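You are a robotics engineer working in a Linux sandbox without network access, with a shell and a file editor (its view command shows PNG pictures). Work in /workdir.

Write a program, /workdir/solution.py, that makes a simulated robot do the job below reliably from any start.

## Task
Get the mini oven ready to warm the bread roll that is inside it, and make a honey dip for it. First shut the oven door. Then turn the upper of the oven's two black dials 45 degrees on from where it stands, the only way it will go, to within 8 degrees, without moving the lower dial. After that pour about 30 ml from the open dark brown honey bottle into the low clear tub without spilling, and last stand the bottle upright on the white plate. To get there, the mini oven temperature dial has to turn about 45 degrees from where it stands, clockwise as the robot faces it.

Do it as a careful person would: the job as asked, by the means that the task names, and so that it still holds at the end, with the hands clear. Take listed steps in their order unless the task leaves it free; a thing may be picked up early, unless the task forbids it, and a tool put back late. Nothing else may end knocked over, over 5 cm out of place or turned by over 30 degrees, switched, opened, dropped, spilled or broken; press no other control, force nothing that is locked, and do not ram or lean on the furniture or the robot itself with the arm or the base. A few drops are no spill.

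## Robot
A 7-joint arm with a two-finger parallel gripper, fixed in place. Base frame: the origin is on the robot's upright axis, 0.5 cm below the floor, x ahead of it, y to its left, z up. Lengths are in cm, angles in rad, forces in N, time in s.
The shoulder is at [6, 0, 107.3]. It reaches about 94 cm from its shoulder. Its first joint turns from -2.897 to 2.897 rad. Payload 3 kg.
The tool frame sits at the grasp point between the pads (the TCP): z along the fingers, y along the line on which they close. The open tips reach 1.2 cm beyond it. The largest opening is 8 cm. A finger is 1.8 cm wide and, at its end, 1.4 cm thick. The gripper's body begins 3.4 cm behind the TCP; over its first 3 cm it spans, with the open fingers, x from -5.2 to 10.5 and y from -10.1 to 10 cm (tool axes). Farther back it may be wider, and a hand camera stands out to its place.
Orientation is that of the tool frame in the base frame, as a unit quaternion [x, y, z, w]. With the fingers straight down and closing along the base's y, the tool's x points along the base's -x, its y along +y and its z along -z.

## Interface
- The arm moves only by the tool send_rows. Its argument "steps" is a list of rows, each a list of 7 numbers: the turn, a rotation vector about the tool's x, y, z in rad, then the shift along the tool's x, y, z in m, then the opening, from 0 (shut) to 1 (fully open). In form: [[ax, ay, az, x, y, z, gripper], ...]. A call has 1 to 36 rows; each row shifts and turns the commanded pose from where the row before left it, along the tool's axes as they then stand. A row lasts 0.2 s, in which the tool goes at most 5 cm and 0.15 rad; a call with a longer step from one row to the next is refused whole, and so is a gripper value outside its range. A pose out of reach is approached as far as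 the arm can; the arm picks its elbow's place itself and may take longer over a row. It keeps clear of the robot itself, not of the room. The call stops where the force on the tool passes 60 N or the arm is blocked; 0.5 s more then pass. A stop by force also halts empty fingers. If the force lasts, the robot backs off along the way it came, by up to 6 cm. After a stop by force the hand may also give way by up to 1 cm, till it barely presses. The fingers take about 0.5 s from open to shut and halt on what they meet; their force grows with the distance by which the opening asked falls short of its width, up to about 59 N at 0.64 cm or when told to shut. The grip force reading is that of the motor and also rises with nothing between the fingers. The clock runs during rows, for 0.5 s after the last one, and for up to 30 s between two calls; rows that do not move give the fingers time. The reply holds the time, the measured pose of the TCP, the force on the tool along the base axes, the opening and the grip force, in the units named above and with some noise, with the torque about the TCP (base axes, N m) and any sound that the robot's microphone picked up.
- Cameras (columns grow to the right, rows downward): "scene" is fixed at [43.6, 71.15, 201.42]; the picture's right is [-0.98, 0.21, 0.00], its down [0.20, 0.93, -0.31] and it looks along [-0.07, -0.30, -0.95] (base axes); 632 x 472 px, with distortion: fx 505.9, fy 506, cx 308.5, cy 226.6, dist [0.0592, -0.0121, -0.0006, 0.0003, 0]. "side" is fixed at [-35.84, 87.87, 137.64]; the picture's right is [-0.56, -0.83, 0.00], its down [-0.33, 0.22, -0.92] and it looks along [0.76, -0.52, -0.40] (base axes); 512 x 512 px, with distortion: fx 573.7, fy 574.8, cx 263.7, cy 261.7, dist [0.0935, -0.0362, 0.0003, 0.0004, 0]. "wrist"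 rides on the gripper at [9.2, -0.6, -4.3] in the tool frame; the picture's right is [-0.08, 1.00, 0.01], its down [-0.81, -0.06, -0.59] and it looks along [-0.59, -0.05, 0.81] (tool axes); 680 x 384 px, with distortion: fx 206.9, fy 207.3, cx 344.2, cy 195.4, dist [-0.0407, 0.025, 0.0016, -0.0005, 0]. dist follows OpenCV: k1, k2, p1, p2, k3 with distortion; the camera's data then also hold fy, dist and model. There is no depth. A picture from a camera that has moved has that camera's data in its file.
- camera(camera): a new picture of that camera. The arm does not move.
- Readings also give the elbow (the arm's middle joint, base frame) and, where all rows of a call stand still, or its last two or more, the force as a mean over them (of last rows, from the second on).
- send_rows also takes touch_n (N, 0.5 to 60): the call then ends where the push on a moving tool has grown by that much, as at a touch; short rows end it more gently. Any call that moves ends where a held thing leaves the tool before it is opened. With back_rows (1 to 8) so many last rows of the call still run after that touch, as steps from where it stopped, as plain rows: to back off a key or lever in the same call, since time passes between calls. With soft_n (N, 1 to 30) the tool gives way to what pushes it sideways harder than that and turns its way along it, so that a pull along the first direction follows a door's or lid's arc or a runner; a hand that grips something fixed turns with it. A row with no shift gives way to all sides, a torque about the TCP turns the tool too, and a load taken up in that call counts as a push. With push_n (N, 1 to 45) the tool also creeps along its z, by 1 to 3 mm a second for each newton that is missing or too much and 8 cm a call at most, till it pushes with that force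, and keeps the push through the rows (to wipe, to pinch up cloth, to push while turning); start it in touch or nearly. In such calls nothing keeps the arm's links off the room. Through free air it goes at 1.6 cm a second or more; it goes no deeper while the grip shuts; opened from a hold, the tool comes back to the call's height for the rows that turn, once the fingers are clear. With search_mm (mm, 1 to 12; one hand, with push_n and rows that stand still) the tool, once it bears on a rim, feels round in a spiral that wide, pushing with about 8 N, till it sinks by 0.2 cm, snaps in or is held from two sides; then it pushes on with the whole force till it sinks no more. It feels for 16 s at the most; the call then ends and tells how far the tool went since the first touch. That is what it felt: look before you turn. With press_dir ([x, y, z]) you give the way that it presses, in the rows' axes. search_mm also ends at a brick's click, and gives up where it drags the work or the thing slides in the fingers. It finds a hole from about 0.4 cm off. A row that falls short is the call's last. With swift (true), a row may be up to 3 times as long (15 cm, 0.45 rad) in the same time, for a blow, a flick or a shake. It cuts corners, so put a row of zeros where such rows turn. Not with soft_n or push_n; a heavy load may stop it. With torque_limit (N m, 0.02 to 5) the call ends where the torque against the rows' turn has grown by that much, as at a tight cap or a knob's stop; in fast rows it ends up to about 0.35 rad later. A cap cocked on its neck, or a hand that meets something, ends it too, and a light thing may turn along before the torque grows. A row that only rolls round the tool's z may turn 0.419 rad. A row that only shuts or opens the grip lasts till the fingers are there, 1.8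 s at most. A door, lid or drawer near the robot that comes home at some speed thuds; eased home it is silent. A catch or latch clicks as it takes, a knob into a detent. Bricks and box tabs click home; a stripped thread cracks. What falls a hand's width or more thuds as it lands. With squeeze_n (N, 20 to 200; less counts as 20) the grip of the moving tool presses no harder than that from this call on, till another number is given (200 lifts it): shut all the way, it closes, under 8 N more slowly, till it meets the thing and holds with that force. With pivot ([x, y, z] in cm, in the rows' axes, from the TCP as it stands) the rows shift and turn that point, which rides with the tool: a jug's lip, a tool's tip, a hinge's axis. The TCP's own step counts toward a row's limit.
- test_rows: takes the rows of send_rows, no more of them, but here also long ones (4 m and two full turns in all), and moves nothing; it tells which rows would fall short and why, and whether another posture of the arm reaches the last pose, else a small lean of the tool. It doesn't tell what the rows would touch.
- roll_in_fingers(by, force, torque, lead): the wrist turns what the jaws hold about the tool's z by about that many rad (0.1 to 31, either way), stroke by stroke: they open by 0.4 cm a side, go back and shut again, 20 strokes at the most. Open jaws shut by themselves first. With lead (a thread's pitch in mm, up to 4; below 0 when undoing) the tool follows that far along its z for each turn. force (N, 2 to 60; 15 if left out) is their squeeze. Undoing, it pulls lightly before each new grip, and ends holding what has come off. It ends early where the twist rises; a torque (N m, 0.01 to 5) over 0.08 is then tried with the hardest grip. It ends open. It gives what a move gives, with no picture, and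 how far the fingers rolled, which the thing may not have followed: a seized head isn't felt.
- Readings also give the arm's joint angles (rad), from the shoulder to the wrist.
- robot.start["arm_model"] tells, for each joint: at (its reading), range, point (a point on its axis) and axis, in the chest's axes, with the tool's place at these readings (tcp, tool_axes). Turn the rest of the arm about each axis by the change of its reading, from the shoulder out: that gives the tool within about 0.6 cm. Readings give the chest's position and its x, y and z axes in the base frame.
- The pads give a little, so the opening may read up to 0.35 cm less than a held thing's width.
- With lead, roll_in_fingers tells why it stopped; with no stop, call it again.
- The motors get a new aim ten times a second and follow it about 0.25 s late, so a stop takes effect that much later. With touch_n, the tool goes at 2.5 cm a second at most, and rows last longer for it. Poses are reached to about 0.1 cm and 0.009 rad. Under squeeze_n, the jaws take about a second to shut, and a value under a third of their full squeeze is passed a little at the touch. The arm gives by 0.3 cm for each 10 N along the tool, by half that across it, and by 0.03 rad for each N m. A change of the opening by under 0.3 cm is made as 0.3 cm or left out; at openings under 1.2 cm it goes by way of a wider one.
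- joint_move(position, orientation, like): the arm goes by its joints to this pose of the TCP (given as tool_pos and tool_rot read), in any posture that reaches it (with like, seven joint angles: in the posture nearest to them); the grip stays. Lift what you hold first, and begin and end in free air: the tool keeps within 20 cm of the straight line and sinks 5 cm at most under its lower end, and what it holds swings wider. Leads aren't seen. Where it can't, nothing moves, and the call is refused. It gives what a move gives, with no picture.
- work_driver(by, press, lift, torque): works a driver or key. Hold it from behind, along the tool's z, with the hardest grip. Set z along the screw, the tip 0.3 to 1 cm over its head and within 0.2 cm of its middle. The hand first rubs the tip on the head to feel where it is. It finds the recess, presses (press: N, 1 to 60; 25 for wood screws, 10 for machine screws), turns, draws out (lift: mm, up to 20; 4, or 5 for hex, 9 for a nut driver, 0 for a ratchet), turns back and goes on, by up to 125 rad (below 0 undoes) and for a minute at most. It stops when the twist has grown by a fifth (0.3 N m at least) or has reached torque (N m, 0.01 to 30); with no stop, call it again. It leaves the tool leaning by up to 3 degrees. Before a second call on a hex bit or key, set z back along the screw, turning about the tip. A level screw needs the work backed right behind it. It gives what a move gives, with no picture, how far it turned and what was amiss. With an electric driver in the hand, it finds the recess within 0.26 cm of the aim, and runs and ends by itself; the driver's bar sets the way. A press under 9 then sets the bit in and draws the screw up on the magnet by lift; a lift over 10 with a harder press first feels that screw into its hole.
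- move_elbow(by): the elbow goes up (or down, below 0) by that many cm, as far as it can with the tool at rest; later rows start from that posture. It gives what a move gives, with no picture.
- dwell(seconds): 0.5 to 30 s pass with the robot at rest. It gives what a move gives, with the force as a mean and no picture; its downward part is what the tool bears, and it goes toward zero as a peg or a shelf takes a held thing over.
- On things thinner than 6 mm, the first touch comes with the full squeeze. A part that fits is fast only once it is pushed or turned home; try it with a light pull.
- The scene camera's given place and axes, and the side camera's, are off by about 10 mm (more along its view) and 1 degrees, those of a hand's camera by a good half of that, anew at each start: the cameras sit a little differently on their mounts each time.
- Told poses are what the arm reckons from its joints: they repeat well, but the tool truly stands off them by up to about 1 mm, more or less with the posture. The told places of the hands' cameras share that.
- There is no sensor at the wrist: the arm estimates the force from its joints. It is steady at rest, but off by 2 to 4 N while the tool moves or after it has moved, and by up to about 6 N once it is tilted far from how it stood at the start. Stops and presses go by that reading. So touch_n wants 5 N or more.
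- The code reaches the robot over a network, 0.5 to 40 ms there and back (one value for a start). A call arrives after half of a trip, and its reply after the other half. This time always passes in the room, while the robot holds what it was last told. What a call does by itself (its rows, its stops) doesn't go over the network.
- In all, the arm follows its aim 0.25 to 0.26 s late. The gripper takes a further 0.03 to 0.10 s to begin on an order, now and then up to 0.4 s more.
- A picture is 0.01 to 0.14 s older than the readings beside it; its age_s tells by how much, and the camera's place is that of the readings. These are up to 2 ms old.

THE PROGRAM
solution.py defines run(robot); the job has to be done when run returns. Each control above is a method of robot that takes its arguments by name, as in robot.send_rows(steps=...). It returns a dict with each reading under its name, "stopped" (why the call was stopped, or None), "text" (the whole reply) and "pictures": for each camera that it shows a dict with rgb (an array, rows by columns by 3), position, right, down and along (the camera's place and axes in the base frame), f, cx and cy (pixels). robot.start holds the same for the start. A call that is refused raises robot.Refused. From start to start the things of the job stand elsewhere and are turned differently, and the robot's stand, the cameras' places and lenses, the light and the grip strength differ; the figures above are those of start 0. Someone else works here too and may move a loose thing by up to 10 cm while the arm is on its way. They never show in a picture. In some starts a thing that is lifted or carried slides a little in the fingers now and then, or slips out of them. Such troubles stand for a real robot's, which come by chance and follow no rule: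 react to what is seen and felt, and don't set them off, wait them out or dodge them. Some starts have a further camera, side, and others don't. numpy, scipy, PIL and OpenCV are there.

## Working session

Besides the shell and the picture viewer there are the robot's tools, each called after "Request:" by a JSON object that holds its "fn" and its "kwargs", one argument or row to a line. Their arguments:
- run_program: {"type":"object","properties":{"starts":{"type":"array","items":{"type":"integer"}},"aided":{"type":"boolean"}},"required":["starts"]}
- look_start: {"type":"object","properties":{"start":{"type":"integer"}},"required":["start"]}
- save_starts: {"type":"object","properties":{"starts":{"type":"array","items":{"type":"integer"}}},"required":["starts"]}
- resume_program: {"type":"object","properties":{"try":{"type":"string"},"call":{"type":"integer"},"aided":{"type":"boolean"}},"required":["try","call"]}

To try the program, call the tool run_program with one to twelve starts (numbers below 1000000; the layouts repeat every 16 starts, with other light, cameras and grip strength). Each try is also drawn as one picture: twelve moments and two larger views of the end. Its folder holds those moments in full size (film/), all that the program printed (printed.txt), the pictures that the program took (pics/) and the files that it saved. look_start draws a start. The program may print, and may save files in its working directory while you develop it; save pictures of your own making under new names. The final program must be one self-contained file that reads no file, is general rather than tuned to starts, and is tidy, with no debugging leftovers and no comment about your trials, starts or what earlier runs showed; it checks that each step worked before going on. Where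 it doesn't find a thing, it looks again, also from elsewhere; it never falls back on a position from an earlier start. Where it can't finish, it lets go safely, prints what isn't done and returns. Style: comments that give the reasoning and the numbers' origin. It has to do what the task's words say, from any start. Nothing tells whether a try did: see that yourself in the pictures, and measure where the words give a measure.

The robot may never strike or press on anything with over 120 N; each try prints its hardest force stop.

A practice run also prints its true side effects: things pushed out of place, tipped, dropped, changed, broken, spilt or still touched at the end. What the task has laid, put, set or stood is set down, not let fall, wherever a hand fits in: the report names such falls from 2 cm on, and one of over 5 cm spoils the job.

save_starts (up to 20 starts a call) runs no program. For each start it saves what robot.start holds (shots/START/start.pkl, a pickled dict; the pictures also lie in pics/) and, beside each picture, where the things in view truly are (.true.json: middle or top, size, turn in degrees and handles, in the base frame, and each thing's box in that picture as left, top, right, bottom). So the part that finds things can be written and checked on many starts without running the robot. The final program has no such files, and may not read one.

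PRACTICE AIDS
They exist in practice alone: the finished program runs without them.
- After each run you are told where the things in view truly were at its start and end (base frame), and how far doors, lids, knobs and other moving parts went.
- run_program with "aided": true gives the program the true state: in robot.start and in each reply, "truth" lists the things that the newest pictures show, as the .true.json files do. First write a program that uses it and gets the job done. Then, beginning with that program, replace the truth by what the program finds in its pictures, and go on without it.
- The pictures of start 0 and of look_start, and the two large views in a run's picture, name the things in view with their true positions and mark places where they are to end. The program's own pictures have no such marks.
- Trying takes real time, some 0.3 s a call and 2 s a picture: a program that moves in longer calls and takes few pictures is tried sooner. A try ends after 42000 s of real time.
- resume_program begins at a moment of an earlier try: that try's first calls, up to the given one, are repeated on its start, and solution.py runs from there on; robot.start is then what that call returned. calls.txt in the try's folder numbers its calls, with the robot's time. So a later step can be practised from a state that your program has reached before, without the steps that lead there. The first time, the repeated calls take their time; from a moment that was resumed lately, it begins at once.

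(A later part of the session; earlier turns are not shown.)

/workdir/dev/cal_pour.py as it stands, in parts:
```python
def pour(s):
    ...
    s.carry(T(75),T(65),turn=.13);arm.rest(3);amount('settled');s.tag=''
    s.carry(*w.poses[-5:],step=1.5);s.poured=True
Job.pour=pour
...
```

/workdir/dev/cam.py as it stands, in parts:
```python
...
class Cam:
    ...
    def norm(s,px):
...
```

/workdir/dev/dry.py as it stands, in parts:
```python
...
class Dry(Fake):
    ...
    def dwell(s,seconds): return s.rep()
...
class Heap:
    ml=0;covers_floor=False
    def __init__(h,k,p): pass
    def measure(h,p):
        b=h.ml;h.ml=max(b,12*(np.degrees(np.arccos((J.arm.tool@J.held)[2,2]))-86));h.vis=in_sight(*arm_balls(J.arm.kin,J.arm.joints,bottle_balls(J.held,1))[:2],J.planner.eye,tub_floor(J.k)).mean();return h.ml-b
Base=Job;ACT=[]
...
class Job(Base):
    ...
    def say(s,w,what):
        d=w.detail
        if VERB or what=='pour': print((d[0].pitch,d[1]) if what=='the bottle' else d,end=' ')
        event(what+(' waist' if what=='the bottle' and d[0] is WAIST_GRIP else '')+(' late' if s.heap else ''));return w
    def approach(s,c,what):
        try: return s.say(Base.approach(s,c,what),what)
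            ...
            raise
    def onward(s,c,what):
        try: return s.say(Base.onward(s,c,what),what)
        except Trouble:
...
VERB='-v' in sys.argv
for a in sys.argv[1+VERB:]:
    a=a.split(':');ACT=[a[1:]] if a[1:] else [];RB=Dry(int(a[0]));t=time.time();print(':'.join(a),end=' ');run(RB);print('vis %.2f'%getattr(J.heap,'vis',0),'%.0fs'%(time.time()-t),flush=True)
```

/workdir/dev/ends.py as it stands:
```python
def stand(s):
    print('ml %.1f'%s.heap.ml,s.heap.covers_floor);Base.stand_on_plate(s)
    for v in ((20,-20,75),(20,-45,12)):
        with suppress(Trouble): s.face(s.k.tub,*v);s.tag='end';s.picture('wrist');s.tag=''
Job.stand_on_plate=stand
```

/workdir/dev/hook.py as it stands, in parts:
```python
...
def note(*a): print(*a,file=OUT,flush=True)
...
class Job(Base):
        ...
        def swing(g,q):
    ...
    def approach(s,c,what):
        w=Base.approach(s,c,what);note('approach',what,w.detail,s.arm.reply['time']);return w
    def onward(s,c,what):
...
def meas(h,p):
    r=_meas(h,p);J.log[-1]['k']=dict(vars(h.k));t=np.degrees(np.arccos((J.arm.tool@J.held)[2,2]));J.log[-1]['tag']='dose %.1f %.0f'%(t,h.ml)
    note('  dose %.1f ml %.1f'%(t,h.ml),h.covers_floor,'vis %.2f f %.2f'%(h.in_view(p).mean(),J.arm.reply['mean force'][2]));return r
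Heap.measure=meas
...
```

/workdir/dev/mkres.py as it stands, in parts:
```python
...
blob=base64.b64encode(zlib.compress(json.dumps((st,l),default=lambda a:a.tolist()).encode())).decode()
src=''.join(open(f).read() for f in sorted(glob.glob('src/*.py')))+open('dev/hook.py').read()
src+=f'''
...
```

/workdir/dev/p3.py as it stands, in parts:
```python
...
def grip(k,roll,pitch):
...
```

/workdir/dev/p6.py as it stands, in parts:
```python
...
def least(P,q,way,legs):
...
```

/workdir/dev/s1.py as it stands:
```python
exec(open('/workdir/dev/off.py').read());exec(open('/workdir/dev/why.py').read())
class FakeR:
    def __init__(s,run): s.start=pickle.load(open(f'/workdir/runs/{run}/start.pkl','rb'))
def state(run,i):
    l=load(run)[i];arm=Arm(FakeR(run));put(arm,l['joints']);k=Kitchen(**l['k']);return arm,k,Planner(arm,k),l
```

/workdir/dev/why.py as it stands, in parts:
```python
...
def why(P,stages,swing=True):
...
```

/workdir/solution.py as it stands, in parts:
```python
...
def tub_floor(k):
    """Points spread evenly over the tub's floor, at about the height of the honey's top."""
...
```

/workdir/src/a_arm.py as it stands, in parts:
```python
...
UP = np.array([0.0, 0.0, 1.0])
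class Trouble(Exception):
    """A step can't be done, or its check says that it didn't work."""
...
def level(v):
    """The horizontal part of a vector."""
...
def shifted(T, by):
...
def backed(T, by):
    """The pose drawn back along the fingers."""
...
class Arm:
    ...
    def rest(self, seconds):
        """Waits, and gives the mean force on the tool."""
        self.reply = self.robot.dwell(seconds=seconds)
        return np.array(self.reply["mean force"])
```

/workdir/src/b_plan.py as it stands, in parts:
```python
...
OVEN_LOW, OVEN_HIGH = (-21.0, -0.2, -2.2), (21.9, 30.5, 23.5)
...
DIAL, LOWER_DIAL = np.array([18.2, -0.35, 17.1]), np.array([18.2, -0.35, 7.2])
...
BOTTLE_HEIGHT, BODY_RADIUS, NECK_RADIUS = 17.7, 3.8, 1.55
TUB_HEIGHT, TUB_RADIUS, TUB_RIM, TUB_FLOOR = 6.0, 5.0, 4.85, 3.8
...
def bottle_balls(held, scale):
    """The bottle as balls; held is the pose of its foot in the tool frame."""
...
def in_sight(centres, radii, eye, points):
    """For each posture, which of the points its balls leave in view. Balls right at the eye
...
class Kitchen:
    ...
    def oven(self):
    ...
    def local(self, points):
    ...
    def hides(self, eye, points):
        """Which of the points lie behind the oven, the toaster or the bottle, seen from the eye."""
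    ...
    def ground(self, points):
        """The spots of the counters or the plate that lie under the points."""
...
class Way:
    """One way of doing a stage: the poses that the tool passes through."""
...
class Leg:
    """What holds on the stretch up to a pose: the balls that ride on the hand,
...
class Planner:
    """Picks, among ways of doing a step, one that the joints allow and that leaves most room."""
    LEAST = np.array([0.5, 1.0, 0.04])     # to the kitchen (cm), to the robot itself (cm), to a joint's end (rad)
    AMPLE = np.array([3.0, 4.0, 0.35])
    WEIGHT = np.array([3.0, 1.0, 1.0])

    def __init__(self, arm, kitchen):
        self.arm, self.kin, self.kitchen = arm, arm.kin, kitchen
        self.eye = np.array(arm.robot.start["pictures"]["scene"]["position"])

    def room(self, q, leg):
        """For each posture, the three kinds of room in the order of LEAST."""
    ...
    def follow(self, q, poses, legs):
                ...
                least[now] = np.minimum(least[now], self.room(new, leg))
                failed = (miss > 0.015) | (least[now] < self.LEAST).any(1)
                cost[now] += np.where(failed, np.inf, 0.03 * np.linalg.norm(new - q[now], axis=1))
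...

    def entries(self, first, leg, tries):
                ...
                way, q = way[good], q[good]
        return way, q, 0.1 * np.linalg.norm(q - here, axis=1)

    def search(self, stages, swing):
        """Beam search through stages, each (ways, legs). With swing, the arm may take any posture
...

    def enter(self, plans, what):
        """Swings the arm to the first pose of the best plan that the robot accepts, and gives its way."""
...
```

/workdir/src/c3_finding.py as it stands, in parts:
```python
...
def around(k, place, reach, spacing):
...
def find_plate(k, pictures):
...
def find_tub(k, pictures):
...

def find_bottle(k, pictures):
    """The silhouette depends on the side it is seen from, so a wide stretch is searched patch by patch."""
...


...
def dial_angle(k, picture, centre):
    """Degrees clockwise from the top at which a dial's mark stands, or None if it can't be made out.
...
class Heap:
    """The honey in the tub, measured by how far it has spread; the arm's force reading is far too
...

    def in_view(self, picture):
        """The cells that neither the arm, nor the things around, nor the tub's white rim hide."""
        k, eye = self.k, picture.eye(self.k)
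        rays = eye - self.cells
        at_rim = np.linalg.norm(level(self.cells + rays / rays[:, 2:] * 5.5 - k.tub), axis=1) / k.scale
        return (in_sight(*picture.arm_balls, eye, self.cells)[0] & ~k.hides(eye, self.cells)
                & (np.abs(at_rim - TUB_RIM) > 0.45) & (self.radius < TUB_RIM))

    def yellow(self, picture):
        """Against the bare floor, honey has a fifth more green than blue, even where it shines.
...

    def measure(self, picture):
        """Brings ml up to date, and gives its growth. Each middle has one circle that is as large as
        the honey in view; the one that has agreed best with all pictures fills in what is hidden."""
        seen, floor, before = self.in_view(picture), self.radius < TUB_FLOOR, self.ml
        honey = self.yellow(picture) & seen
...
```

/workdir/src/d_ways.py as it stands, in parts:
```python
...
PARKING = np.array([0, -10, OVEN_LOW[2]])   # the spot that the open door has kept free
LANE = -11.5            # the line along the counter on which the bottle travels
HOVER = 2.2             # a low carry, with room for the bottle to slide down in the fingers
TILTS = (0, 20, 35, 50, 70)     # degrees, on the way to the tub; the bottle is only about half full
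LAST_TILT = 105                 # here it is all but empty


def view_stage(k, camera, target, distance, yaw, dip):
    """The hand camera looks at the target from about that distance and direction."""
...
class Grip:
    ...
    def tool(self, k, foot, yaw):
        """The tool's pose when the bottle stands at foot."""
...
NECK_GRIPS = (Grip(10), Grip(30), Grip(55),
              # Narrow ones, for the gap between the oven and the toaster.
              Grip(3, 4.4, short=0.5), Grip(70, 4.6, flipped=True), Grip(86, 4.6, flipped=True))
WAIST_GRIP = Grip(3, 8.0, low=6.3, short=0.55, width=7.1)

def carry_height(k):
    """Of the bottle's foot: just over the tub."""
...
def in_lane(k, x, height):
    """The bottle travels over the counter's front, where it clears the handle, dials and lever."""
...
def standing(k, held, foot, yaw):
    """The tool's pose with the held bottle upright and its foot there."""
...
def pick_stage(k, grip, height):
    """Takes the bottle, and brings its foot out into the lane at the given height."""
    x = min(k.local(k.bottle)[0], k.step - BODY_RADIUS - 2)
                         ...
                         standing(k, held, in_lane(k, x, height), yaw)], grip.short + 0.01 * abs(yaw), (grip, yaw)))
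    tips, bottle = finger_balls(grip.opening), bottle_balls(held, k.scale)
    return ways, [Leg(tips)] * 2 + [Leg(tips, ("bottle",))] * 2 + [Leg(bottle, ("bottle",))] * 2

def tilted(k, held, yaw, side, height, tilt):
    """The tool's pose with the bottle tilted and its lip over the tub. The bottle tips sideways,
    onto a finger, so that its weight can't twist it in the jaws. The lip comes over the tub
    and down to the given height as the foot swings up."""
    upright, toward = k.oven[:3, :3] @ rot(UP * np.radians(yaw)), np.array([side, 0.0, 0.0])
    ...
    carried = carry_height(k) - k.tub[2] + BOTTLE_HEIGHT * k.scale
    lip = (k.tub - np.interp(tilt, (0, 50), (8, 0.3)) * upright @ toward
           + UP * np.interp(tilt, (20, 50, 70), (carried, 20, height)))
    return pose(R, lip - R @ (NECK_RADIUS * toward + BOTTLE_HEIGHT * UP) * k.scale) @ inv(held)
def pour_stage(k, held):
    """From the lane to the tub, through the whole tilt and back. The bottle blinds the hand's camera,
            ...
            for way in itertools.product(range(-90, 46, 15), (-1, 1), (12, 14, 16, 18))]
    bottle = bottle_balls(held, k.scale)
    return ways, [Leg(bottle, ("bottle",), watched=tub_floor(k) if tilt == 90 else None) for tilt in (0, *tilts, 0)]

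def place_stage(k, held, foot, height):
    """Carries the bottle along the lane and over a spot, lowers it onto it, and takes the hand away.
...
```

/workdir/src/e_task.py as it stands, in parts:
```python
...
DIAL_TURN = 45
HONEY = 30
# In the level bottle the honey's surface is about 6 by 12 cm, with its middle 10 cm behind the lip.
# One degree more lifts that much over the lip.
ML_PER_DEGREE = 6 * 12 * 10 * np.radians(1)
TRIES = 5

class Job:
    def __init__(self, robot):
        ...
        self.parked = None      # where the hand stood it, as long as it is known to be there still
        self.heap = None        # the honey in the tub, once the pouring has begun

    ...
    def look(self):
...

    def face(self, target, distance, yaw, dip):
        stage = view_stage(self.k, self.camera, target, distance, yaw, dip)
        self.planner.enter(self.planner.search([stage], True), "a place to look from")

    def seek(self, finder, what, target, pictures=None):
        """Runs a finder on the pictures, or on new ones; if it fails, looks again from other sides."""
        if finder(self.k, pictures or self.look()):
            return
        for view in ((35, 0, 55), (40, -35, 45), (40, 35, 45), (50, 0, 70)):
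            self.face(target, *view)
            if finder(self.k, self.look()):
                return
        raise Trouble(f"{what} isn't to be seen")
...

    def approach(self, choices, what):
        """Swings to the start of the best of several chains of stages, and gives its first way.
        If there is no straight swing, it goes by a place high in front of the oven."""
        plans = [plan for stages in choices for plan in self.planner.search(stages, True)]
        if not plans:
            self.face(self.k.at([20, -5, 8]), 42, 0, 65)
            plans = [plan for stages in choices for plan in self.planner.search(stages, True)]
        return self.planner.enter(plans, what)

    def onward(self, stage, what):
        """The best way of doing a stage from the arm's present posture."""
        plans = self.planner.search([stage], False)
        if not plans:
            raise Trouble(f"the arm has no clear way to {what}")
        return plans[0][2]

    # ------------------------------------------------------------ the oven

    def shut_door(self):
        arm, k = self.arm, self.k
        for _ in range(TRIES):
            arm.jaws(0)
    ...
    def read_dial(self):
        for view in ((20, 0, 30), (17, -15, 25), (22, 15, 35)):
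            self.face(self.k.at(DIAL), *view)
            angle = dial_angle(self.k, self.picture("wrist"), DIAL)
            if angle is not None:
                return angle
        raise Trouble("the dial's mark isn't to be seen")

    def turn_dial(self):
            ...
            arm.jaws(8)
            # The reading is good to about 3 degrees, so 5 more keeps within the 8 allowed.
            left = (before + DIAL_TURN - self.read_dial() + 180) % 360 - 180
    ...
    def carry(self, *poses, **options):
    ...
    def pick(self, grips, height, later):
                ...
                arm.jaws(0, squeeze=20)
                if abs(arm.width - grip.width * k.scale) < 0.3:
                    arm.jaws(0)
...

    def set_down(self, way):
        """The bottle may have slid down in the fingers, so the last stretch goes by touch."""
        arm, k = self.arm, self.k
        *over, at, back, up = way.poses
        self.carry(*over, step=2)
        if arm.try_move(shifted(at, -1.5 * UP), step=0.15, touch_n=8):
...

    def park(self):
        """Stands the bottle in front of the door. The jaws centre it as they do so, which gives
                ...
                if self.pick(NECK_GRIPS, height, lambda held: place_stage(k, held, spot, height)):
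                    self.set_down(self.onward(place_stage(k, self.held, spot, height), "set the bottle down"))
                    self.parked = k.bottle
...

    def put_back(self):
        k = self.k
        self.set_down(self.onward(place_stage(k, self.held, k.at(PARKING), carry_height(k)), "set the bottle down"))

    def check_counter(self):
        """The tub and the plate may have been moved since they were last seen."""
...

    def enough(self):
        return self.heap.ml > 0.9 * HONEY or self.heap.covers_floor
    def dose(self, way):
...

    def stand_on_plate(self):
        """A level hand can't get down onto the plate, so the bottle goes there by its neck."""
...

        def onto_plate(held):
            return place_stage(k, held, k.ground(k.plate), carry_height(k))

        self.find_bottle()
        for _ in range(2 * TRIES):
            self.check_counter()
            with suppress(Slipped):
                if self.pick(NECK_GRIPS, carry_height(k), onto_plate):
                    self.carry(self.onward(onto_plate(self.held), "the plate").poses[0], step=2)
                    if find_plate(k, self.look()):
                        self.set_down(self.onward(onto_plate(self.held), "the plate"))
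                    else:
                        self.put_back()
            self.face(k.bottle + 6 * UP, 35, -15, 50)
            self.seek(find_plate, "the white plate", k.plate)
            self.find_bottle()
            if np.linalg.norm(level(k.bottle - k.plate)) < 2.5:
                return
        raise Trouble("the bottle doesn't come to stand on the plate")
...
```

View /workdir/viz/a.png

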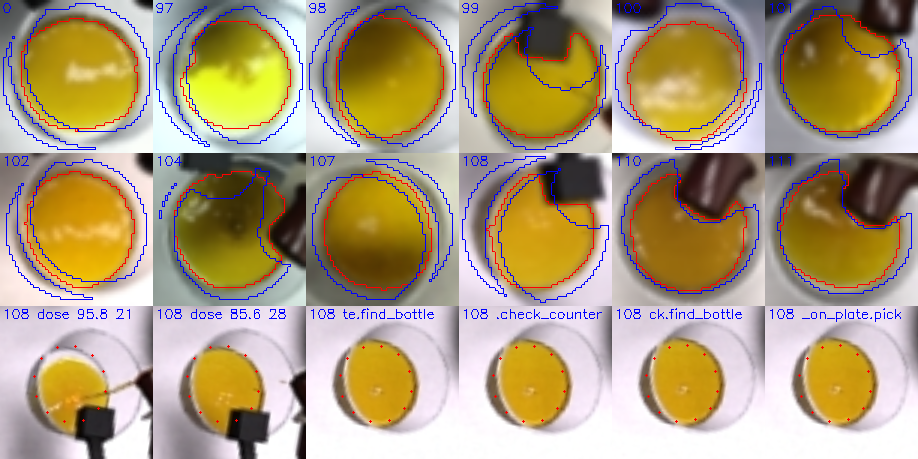

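```bash
cd /workdir && python3 - <<'E'
def sub(f,a,b):
    s=open(f).read();assert s.count(a)==1,(f,a,s.count(a));open(f,'w').write(s.replace(a,b))
def between(f,a,b,new):
    s=open(f).read();i=s.index(a);j=s.index(b,i) if b else len(s);open(f,'w').write(s[:i]+new+s[j:])
f='src/c3_finding.py'
between(f,'    def in_view(self, picture)','    def yellow(','''    def in_view(self, picture):
        """The cells that show through the tub's mouth, clear of its white rim, the arm and the things around."""
        k, eye = self.k, picture.eye(self.k)
        rays = eye - self.cells
        at_rim = np.linalg.norm(level(self.cells + rays / rays[:, 2:] * 5.5 - k.tub), axis=1) / k.scale
        return (in_sight(*picture.arm_balls, eye, self.cells)[0] & ~k.hides(eye, self.cells)
                & (np.maximum(at_rim, self.radius) < TUB_RIM - 0.4))

''')
sub(f,'self.radius < TUB_FLOOR, self.ml','self.radius < TUB_FLOOR - 0.1, self.ml')
s=open(f).read();open(f,'w').write(s.replace('0.31 * ','0.3 * '))
f='src/d_ways.py'
sub(f,'''    bottle = bottle_balls(held, k.scale)
    return ways, [Leg(bottle, ("bottle",), watched=tub_floor(k) if''','''    bottle, floor = bottle_balls(held, k.scale), around(k, k.tub, TUB_FLOOR, 0.5)
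    floor = floor[np.linalg.norm(floor - k.tub, axis=1) < TUB_FLOOR]
    return ways, [Leg(bottle, ("bottle",), watched=floor if''')
sub(f,'''    and down to the given height as the foot swings up."""''','''    and down to the given height as the foot swings up. It stays a little off the middle, so that the
    honey reaches the far wall last and can be seen spreading till the end."""''')
sub(f,'''    lip = (k.tub - np.interp(tilt, (0, 50), (8, 0.3)) * upright @ toward
''','''    lip = (k.tub - upright @ (side * np.interp(tilt, (0, 50), (8, 0.3)), 0.8, 0)
''')
between(f,'    """Takes the bottle, and brings','    tips, bottle = finger','''    """Takes the bottle, and brings its foot out into the lane at the given height. It keeps off the
    step between the counters, and if it stands beside the oven, it leaves the oven's side as it rises."""
    x, y, _ = k.local(k.bottle)
    out_x = k.step - BODY_RADIUS - 2
    if y < OVEN_LOW[1] - BODY_RADIUS:
        out_x = min(x, out_x)
    lift = k.oven[:3, :3] @ (np.clip(out_x - x, -0.8, 0.8), 0.15 * (LANE - y), 1)
    held, ways = grip.held(k), []
    for yaw in range(-60, 91, 6):
        at = standing(k, held, k.bottle, yaw)
        out = [standing(k, held, in_lane(k, out_x, z), yaw) for z in (k.bottle[2] + HOVER, height)]
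        ways.append(Way([shifted(backed(at, 10), 10 * UP), backed(at, 5), at, shifted(at, lift), *out],
                        grip.short + 0.01 * abs(yaw), (grip, yaw)))
''')
f='src/b_plan.py'
sub(f,'''    LEAST = np.array([0.5, 1.0, 0.04])     # to the kitchen (cm), to the robot itself (cm), to a joint's end (rad)
''','''    LEAST = np.array([0.5, 1.0, 0.04])     # to the kitchen (cm), to the robot itself (cm), to a joint's end (rad)
    BAREST = np.array([0.1, 0.5, 0.02])    # where nothing else goes; the balls are a little larger than the arm
''')
sub(f,'''arm, arm.kin, kitchen
''','''arm, arm.kin, kitchen
        self.least = self.LEAST
''')
sub(f,'(least[now] < self.LEAST)','(least[now] < self.least)')
sub(f,'''        return way, q, 0.1 * np.linalg.norm(q - here, axis=1)
''','''        # What stands behind the robot isn't looked at, so the upper arm shouldn't lean far back.
        return way, q, 0.1 * np.linalg.norm(q - here, axis=1) + 3 * np.maximum(-0.9 - q[:, 1], 0)
''')
between(f,'    def enter(self','','''    def enter(self, choices):
        """Swings the arm to the start of the best of several chains of stages, and gives its first way,
        or None. The robot may refuse a swing, or end it in another posture, for which the plan doesn't hold."""
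        for _ in range(3):
            plans = [plan for stages in choices for plan in self.search(stages, True)]
            for _, posture, way in sorted(plans, key=lambda plan: plan[0]):
                with suppress(self.arm.robot.Refused):
                    self.arm.swing(way.poses[0], posture)
                    break
            else:
                break
            if np.abs(self.arm.joints - posture).max() < 0.3:
                return way
        return None
''')
f='src/e_task.py'
sub(f,'''# In the level bottle the honey's surface is about 6 by 12 cm, with its middle 10 cm behind the lip.
# One degree more lifts that much over the lip.
ML_PER_DEGREE = 6 * 12 * 10 * np.radians(1)
''','''# In the level bottle the honey's surface is about 60 square cm, with its middle 10 cm behind the lip.
# One degree more lifts that much over the lip.
ML_PER_DEGREE = 60 * 10 * np.radians(1)
''')
sub(f,'self.heap = None        # the honey in the tub, once the pouring has begun','self.poured = None      # ml, once the pouring has begun')
between(f,'    def face(','    def find_bottle','''    def face(self, target, distance, yaw, dip):
        """Turns the hand's camera on the target. False if the arm can't get there."""
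        return self.planner.enter([[view_stage(self.k, self.camera, target, distance, yaw, dip)]]) is not None

    def seek(self, finder, what, target, pictures=None):
        """Runs a finder on the pictures, or on new ones; if it fails, looks again from other sides."""
        views = ((35, 0, 55), (40, -35, 45), (40, 35, 45), (50, 0, 70))
        if not (finder(self.k, pictures or self.look())
                or any(self.face(target, *view) and finder(self.k, self.look()) for view in views)):
            raise Trouble(f"{what} isn't to be seen")

''')
between(f,'    def approach(','    # ------------------------------------------------------------ the oven','''    def approach(self, choices, what):
        """Swings to the start of the best of several chains of stages, and gives its first way. If there is
        none, it goes by a place high in front of the oven, and as the last resort makes do with less room."""
        planner = self.planner
        for planner.least in (planner.LEAST, planner.LEAST, planner.BAREST):
            way = planner.enter(choices)
            if way:
                return way
            self.face(self.k.at([20, -5, 8]), 42, 0, 65)
        raise Trouble(f"the arm has no clear way to {what}")

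    def onward(self, stage):
        """The best way of doing a stage from the arm's present posture, or None."""
        planner = self.planner
        for planner.least in (planner.LEAST, planner.BAREST):
            plans = planner.search([stage], False)
            if plans:
                return plans[0][2]
        return None

''')
sub(f,'''            self.face(self.k.at(DIAL), *view)
            angle = dial_angle(self.k, self.picture("wrist"), DIAL)
            if angle is not None:
                return angle
''','''            if self.face(self.k.at(DIAL), *view):
                angle = dial_angle(self.k, self.picture("wrist"), DIAL)
                if angle is not None:
                    return angle
''')
sub(f,'''    def set_down(self, way):
        """The bottle may have slid down in the fingers, so the last stretch goes by touch."""
        arm, k = self.arm, self.k
''','''    def set_down(self, spot, height):
        """The bottle may have slid down in the fingers, so the last stretch goes by touch."""
        arm, k = self.arm, self.k
        way = self.onward(place_stage(k, self.held, spot, height))
        if not way:
            raise Trouble("the arm has no clear way to set the bottle down")
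''')
sub(f,'self.set_down(self.onward(place_stage(k, self.held, spot, height), "set the bottle down"))','self.set_down(spot, height)')
between(f,'    def put_back','    def check_counter','''    def put_back(self):
        self.set_down(self.k.at(PARKING), carry_height(self.k))

''')
between(f,'    def enough(','    def stand_on_plate','''    def dose(self, way, heap):
        """Honey that is tilted slowly hangs back and then comes all at once. So the bottle nods: it tips
        briskly, a little farther each time, and tips back when the flow ends or the tub has enough.
        Once the honey runs well, the tilt also tells the amount, about as well as the heap does near the wall.
        The mean of both is taken, so that a poor view can't lead far astray."""
        tilt, step, by_tilt, self.poured = FIRST_TILT, 0.0, 0.0, 0.0

        def tip(angle):
            self.carry(tilted(self.k, self.held, *way.detail, angle))

        def watch(seconds):
            self.arm.rest(seconds)
            return heap.measure(self.picture("scene"))

        while self.poured < ENOUGH and tilt < LAST_TILT:
            tip(tilt)
            growth = watch(1.5)
            # About half as much as came between two looks still comes after the order to tip back.
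            while growth > 0.5 and heap.ml + growth / 2 < HONEY:
                growth = watch(0.5)
            tip(tilt - 10)
            if growth > 0.5:
                watch(0.5)
            by_tilt = heap.ml if by_tilt < 8 else by_tilt + step * ML_PER_DEGREE
            self.poured = max(heap.ml, (heap.ml + by_tilt) / 2)
            step = min(1.5, (HONEY - self.poured) / ML_PER_DEGREE)
            tilt += step

    def pour(self, wary):
        """Brings the bottle over the tub, pours, and takes it back to the lane. If wary, it doesn't pour
        unless the scene camera makes out the tub under the lip."""
        k = self.k
        way = self.onward(pour_stage(k, self.held))
        if way:
            self.carry(*way.poses[:len(TILTS) + 1], step=2)
            picture, now = self.picture("scene"), replace(k, bottle=None)
            if not wary or find_tub(now, [picture]) and np.linalg.norm(now.tub - k.tub) < 1.2:
                self.dose(way, Heap(k, picture))
            self.carry(*way.poses[-len(TILTS) - 1:], step=1.5)

    def pour_honey(self):
        k, doubted = self.k, None
        for _ in range(2 * TRIES):
            self.check_counter()
            # The clear tub is faint from afar. If it was doubted and is there after all, the close look counts.
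            wary = doubted is None or np.linalg.norm(k.tub - doubted) > 1
            self.face(k.bottle + 10 * UP, 30, 0, 50)
            self.park()
            with suppress(Slipped):
                if self.pick([WAIST_GRIP], carry_height(k), lambda held: pour_stage(k, held)):
                    self.pour(wary)
                    doubted = k.tub
                    self.put_back()
            if self.poured is not None:
                if self.poured < ENOUGH:
                    raise Trouble(f"only {self.poured:.0f} ml of honey are to be seen in the tub")
                return
        raise Trouble("the bottle can't be brought over the tub")

''')
sub(f,'HONEY = 30\n','HONEY, ENOUGH = 30, 28\n')
between(f,'''
        def onto_plate''','            self.face(k.bottle + 6','''
        def onto_plate(held):
            return place_stage(k, held, k.ground(k.plate), carry_height(k))

        self.find_bottle()
        for _ in range(2 * TRIES):
            self.check_counter()
            with suppress(Slipped):
                if self.pick(NECK_GRIPS, carry_height(k), onto_plate):
                    way = self.onward(onto_plate(self.held))
                    if way:
                        self.carry(way.poses[0], step=2)
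                    # A last look on the way. If the plate has gone where this grip can't follow, it starts over.
                    if find_plate(k, self.look()) and self.onward(onto_plate(self.held)):
                        self.set_down(k.ground(k.plate), carry_height(k))
                    else:
                        self.put_back()
''')
sub('src/d_ways.py','''TILTS = (0, 20, 35, 50, 70)     # degrees, on the way to the tub; the bottle is only about half full
LAST_TILT = 105                 # here it is all but empty
''','''TILTS = (0, 20, 35, 50, 70)         # degrees, on the way to the tub
FIRST_TILT, LAST_TILT = 78, 105     # at which the bottle runs if over half full, and if all but empty
''')
sub('src/a_arm.py','''        """Waits, and gives the mean force on the tool."""
        self.reply = self.robot.dwell(seconds=seconds)
        return np.array(self.reply["mean force"])
''','''        self.reply = self.robot.dwell(seconds=seconds)
''')
f='dev/hook.py'
sub(f,'''onward(s,c,what):
        w=Base.onward(s,c,what);note('onward',what,w.detail)''','''onward(s,c):
        w=Base.onward(s,c);note('onward',w and w.detail,s.planner.least[0])''')
sub(f,"h.covers_floor,","False,");sub(f,"w.detail,s.arm.reply['time'])","w.detail,s.arm.reply['time'],s.planner.least[0])")
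sub('dev/ends.py',"s.heap.ml,s.heap.covers_floor","s.poured")
sub('dev/ends.py','''    for v in ((20,-20,75),(20,-45,12)):
        with suppress(Trouble): s.face(s.k.tub,*v);s.tag='end';s.picture('wrist');s.tag=\'\'''','''    s.face(s.k.tub,22,-30,60)
    for v in ((20,-45,12),(24,-20,20),(26,-45,25)):
        if s.face(s.k.tub,*v): break
    s.tag='end';s.picture('wrist')''')
f='dev/dry.py'
between(f,'    def onward','VERB=','''    def onward(s,c):
        w=Base.onward(s,c)
        if not w: print('no onward',end=' ');VERB and why(s.planner,[c],False)
        return w and s.say(w,'pour' if isinstance(w.detail,tuple) else 'place')
''')
sub(f,"if s.heap else","if s.poured else");sub(f,"getattr(J.heap,'vis',0)","Heap.vis");sub(f,"ml=0;covers_floor=False","ml=0;vis=0");sub(f,"h.vis=","Heap.vis=");sub(f,"tub_floor(J.k)","around(J.k,J.k.tub,3,.5)")
sub(f,"d=w.detail\n","d=w.detail\n        if s.planner.least[0]<.5: print('BARE',what,end=' ')\n")
E
python3 dev/h5.py 015_start0 $(for n in 97 98 99 100 101 102 104 107 108 110 111; do echo 016_start$n; done) | awk '{print $1":",$(NF-4),$(NF-3),$(NF-2),$(NF-1),$NF}' | tr '\n' ';'; echo
export OMP_NUM_THREADS=1; (python3 dev/dry.py -v 7 0:plate:bottle_late:0 > /tmp/d1 2>&1 & python3 dev/dry.py -v 1:plate:bottle_late:1 12 > /tmp/d2 2>&1; wait); cat /tmp/d1 /tmp/d2 | cut -c1-260
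```

```text
0: 18 21 27 30 31;97: 2 2 2 19 27;98: 21 21 27 29 29;99: 28 29 30 30 30;100: 14 14 14 28 28;101: 6 6 6 26 32;102: 15 22 21 27 28;104: 2 15 22 27 27;107: 23 24 25 25 25;108: 9 9 9 20 27;110: 28 28 27 30 30;111: 3 16 24 28 29;
7 (0, 0, 5) (70, 72) 0 (-45, 0) (3, 0) (-30, 1, 18) 0 (70, 0) -45 -45 -45 vis 0.85 26s
0:plate:bottle_late:0 (0, 0, 5) (10, -6) 15 (90, -10) (3, 0) (-90, -1, 18) 0 (30, 0) [moved plate [62. 10.]] -45 BARE place -30 BARE place -30 vis 1.00 29s
1:plate:bottle_late:1 (0, 0, 5) (10, -12) 15 (90, -10) (3, 0) (-45, -1, 18) 0 (10, 0) [moved plate [69.  6.]] -45 -45 -45 vis 0.78 31s
12 (0, 0, 5) (70, 24) 0 (45, 0) (3, 6) (-45, -1, 18) 0 (10, 0) -45 -45 -45 vis 0.73 28s
```

```bash
cd /workdir && cat > dev/ed.py <<'E'
def sub(f,a,b):
    s=open(f).read();assert s.count(a)==1,(f,a,s.count(a));open(f,'w').write(s.replace(a,b))
def between(f,a,b,new):
    s=open(f).read();i=s.index(a);j=s.index(b,i) if b else len(s);open(f,'w').write(s[:i]+new+s[j:])
E
python3 - <<'E'
exec(open('dev/ed.py').read())
f='src/e_task.py'
between(f,'    def set_down(self, spot','        self.carry(*over','''    def set_down(self, poses):
        """The bottle may have slid down in the fingers, so the last stretch goes by touch."""
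        arm, k = self.arm, self.k
        *over, at, back, up = poses
''')
between(f,'    def put_back','    def check_counter','')
sub(f,'''    def park(self):''','''    def put_by_door(self, height):
        way = self.onward(place_stage(self.k, self.held, self.k.at(PARKING), height))
        if not way:
            raise Trouble("the arm has no clear way to set the bottle down")
        self.set_down(way.poses)

    def park(self):''')
sub(f,'self.set_down(spot, height)','self.put_by_door(height)')
between(f,'    def stand_on_plate','            self.face(k.bottle + 6','''    def onto_plate(self, held):
        return place_stage(self.k, held, self.k.ground(self.k.plate), carry_height(self.k))

    def put_on_plate(self):
        """It looks twice on the way, and follows the plate if that has been moved. Where this grip
        can't follow, the bottle goes back, to be taken another way."""
        k = self.k
        for _ in range(TRIES):
            planned, way = k.plate, self.onward(self.onto_plate(self.held))
            if not way:
                break
            for stop in way.poses[:2]:
                self.carry(stop, step=2)
                if find_plate(k, self.look()) and np.linalg.norm(k.plate - planned) > 1:
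                    break
            else:
                return self.set_down(way.poses[2:])
        return self.put_by_door(carry_height(k))

    def stand_on_plate(self):
        """A level hand can't get down onto the plate, so the bottle goes there by its neck."""
        k = self.k
        self.find_bottle()
        for _ in range(2 * TRIES):
            self.check_counter()
            with suppress(Slipped):
                if self.pick(NECK_GRIPS, carry_height(k), self.onto_plate):
                    self.put_on_plate()
''')
sub(f,'''                    self.put_back()''','''                    self.put_by_door(carry_height(k))''')
sub(f,'''self.put_back()''','''self.put_by_door(carry_height(self.k))''')
sub(f,'grip.width * k.scale) < 0.3','grip.width * k.scale) < 0.35')
between(f,'            # The reading is good to','                return\n','''            # The fin looks the same after half a turn. The reading is good to 2 degrees of the 8 allowed.
            left = (before + DIAL_TURN - self.read_dial() + 90) % 180 - 90
            if abs(left) < 6:
''')
sub('src/d_ways.py','width=7.1)','width=7.15)');sub('src/d_ways.py','3.17 ','3.15 ')
E
export OMP_NUM_THREADS=1; (python3 dev/dry.py 0 1 2 3 4 5 6 7 > /tmp/d1 2>&1 & python3 dev/dry.py 8 9 10 11 12 13 14 15:plate:place_late:3 > /tmp/d2 2>&1; wait); cat /tmp/d1 /tmp/d2 | tr '\n' ';'; cat src/*.py dev/hook.py dev/ends.py > solution.py; python3 -m pyflakes solution.py 2>&1 | head -5
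A=""; B=""; for n in $(seq 0 15); do A="$A $n:bottle:the_bottle:3$n $n:bottle:the_bottle:4$n $n:bottle:the_bottle:5$n $n:bottle:waist:3$n $n:bottle:bottle_late:4$n"; B="$B $n:tub:waist:3$n $n:tub:the_oven:4$n $n:plate:bottle_late:3$n $n:plate:the_oven:4$n"; done
nohup python3 dev/dry.py $A > /tmp/d3 2>&1 &
nohup python3 dev/dry.py $B > /tmp/d4 2>&1 &
```

```text
0 (-90, -1, 18) vis 1.00 29s;1 (-45, -1, 18) vis 0.78 31s;2 (-75, -1, 18) vis 0.93 27s;3 (-45, -1, 18) vis 0.80 31s;4 (-45, -1, 18) vis 1.00 28s;5 (-75, -1, 18) vis 0.97 29s;6 (-45, -1, 18) vis 0.91 28s;7 (-30, 1, 18) vis 0.85 25s;8 (-45, -1, 18) vis 0.79 27s;9 (-75, -1, 18) vis 1.00 29s;10 (-90, -1, 18) vis 0.99 27s;11 (-30, 1, 16) vis 0.64 30s;12 (-45, -1, 18) vis 0.73 28s;13 (-90, -1, 18) vis 0.98 31s;14 (-45, -1, 18) vis 0.91 28s;15:plate:place_late:3 (-15, 1, 18) [moved plate [64. -5.]] vis 1.00 25s;
python3.13: No module named pyflakes
```

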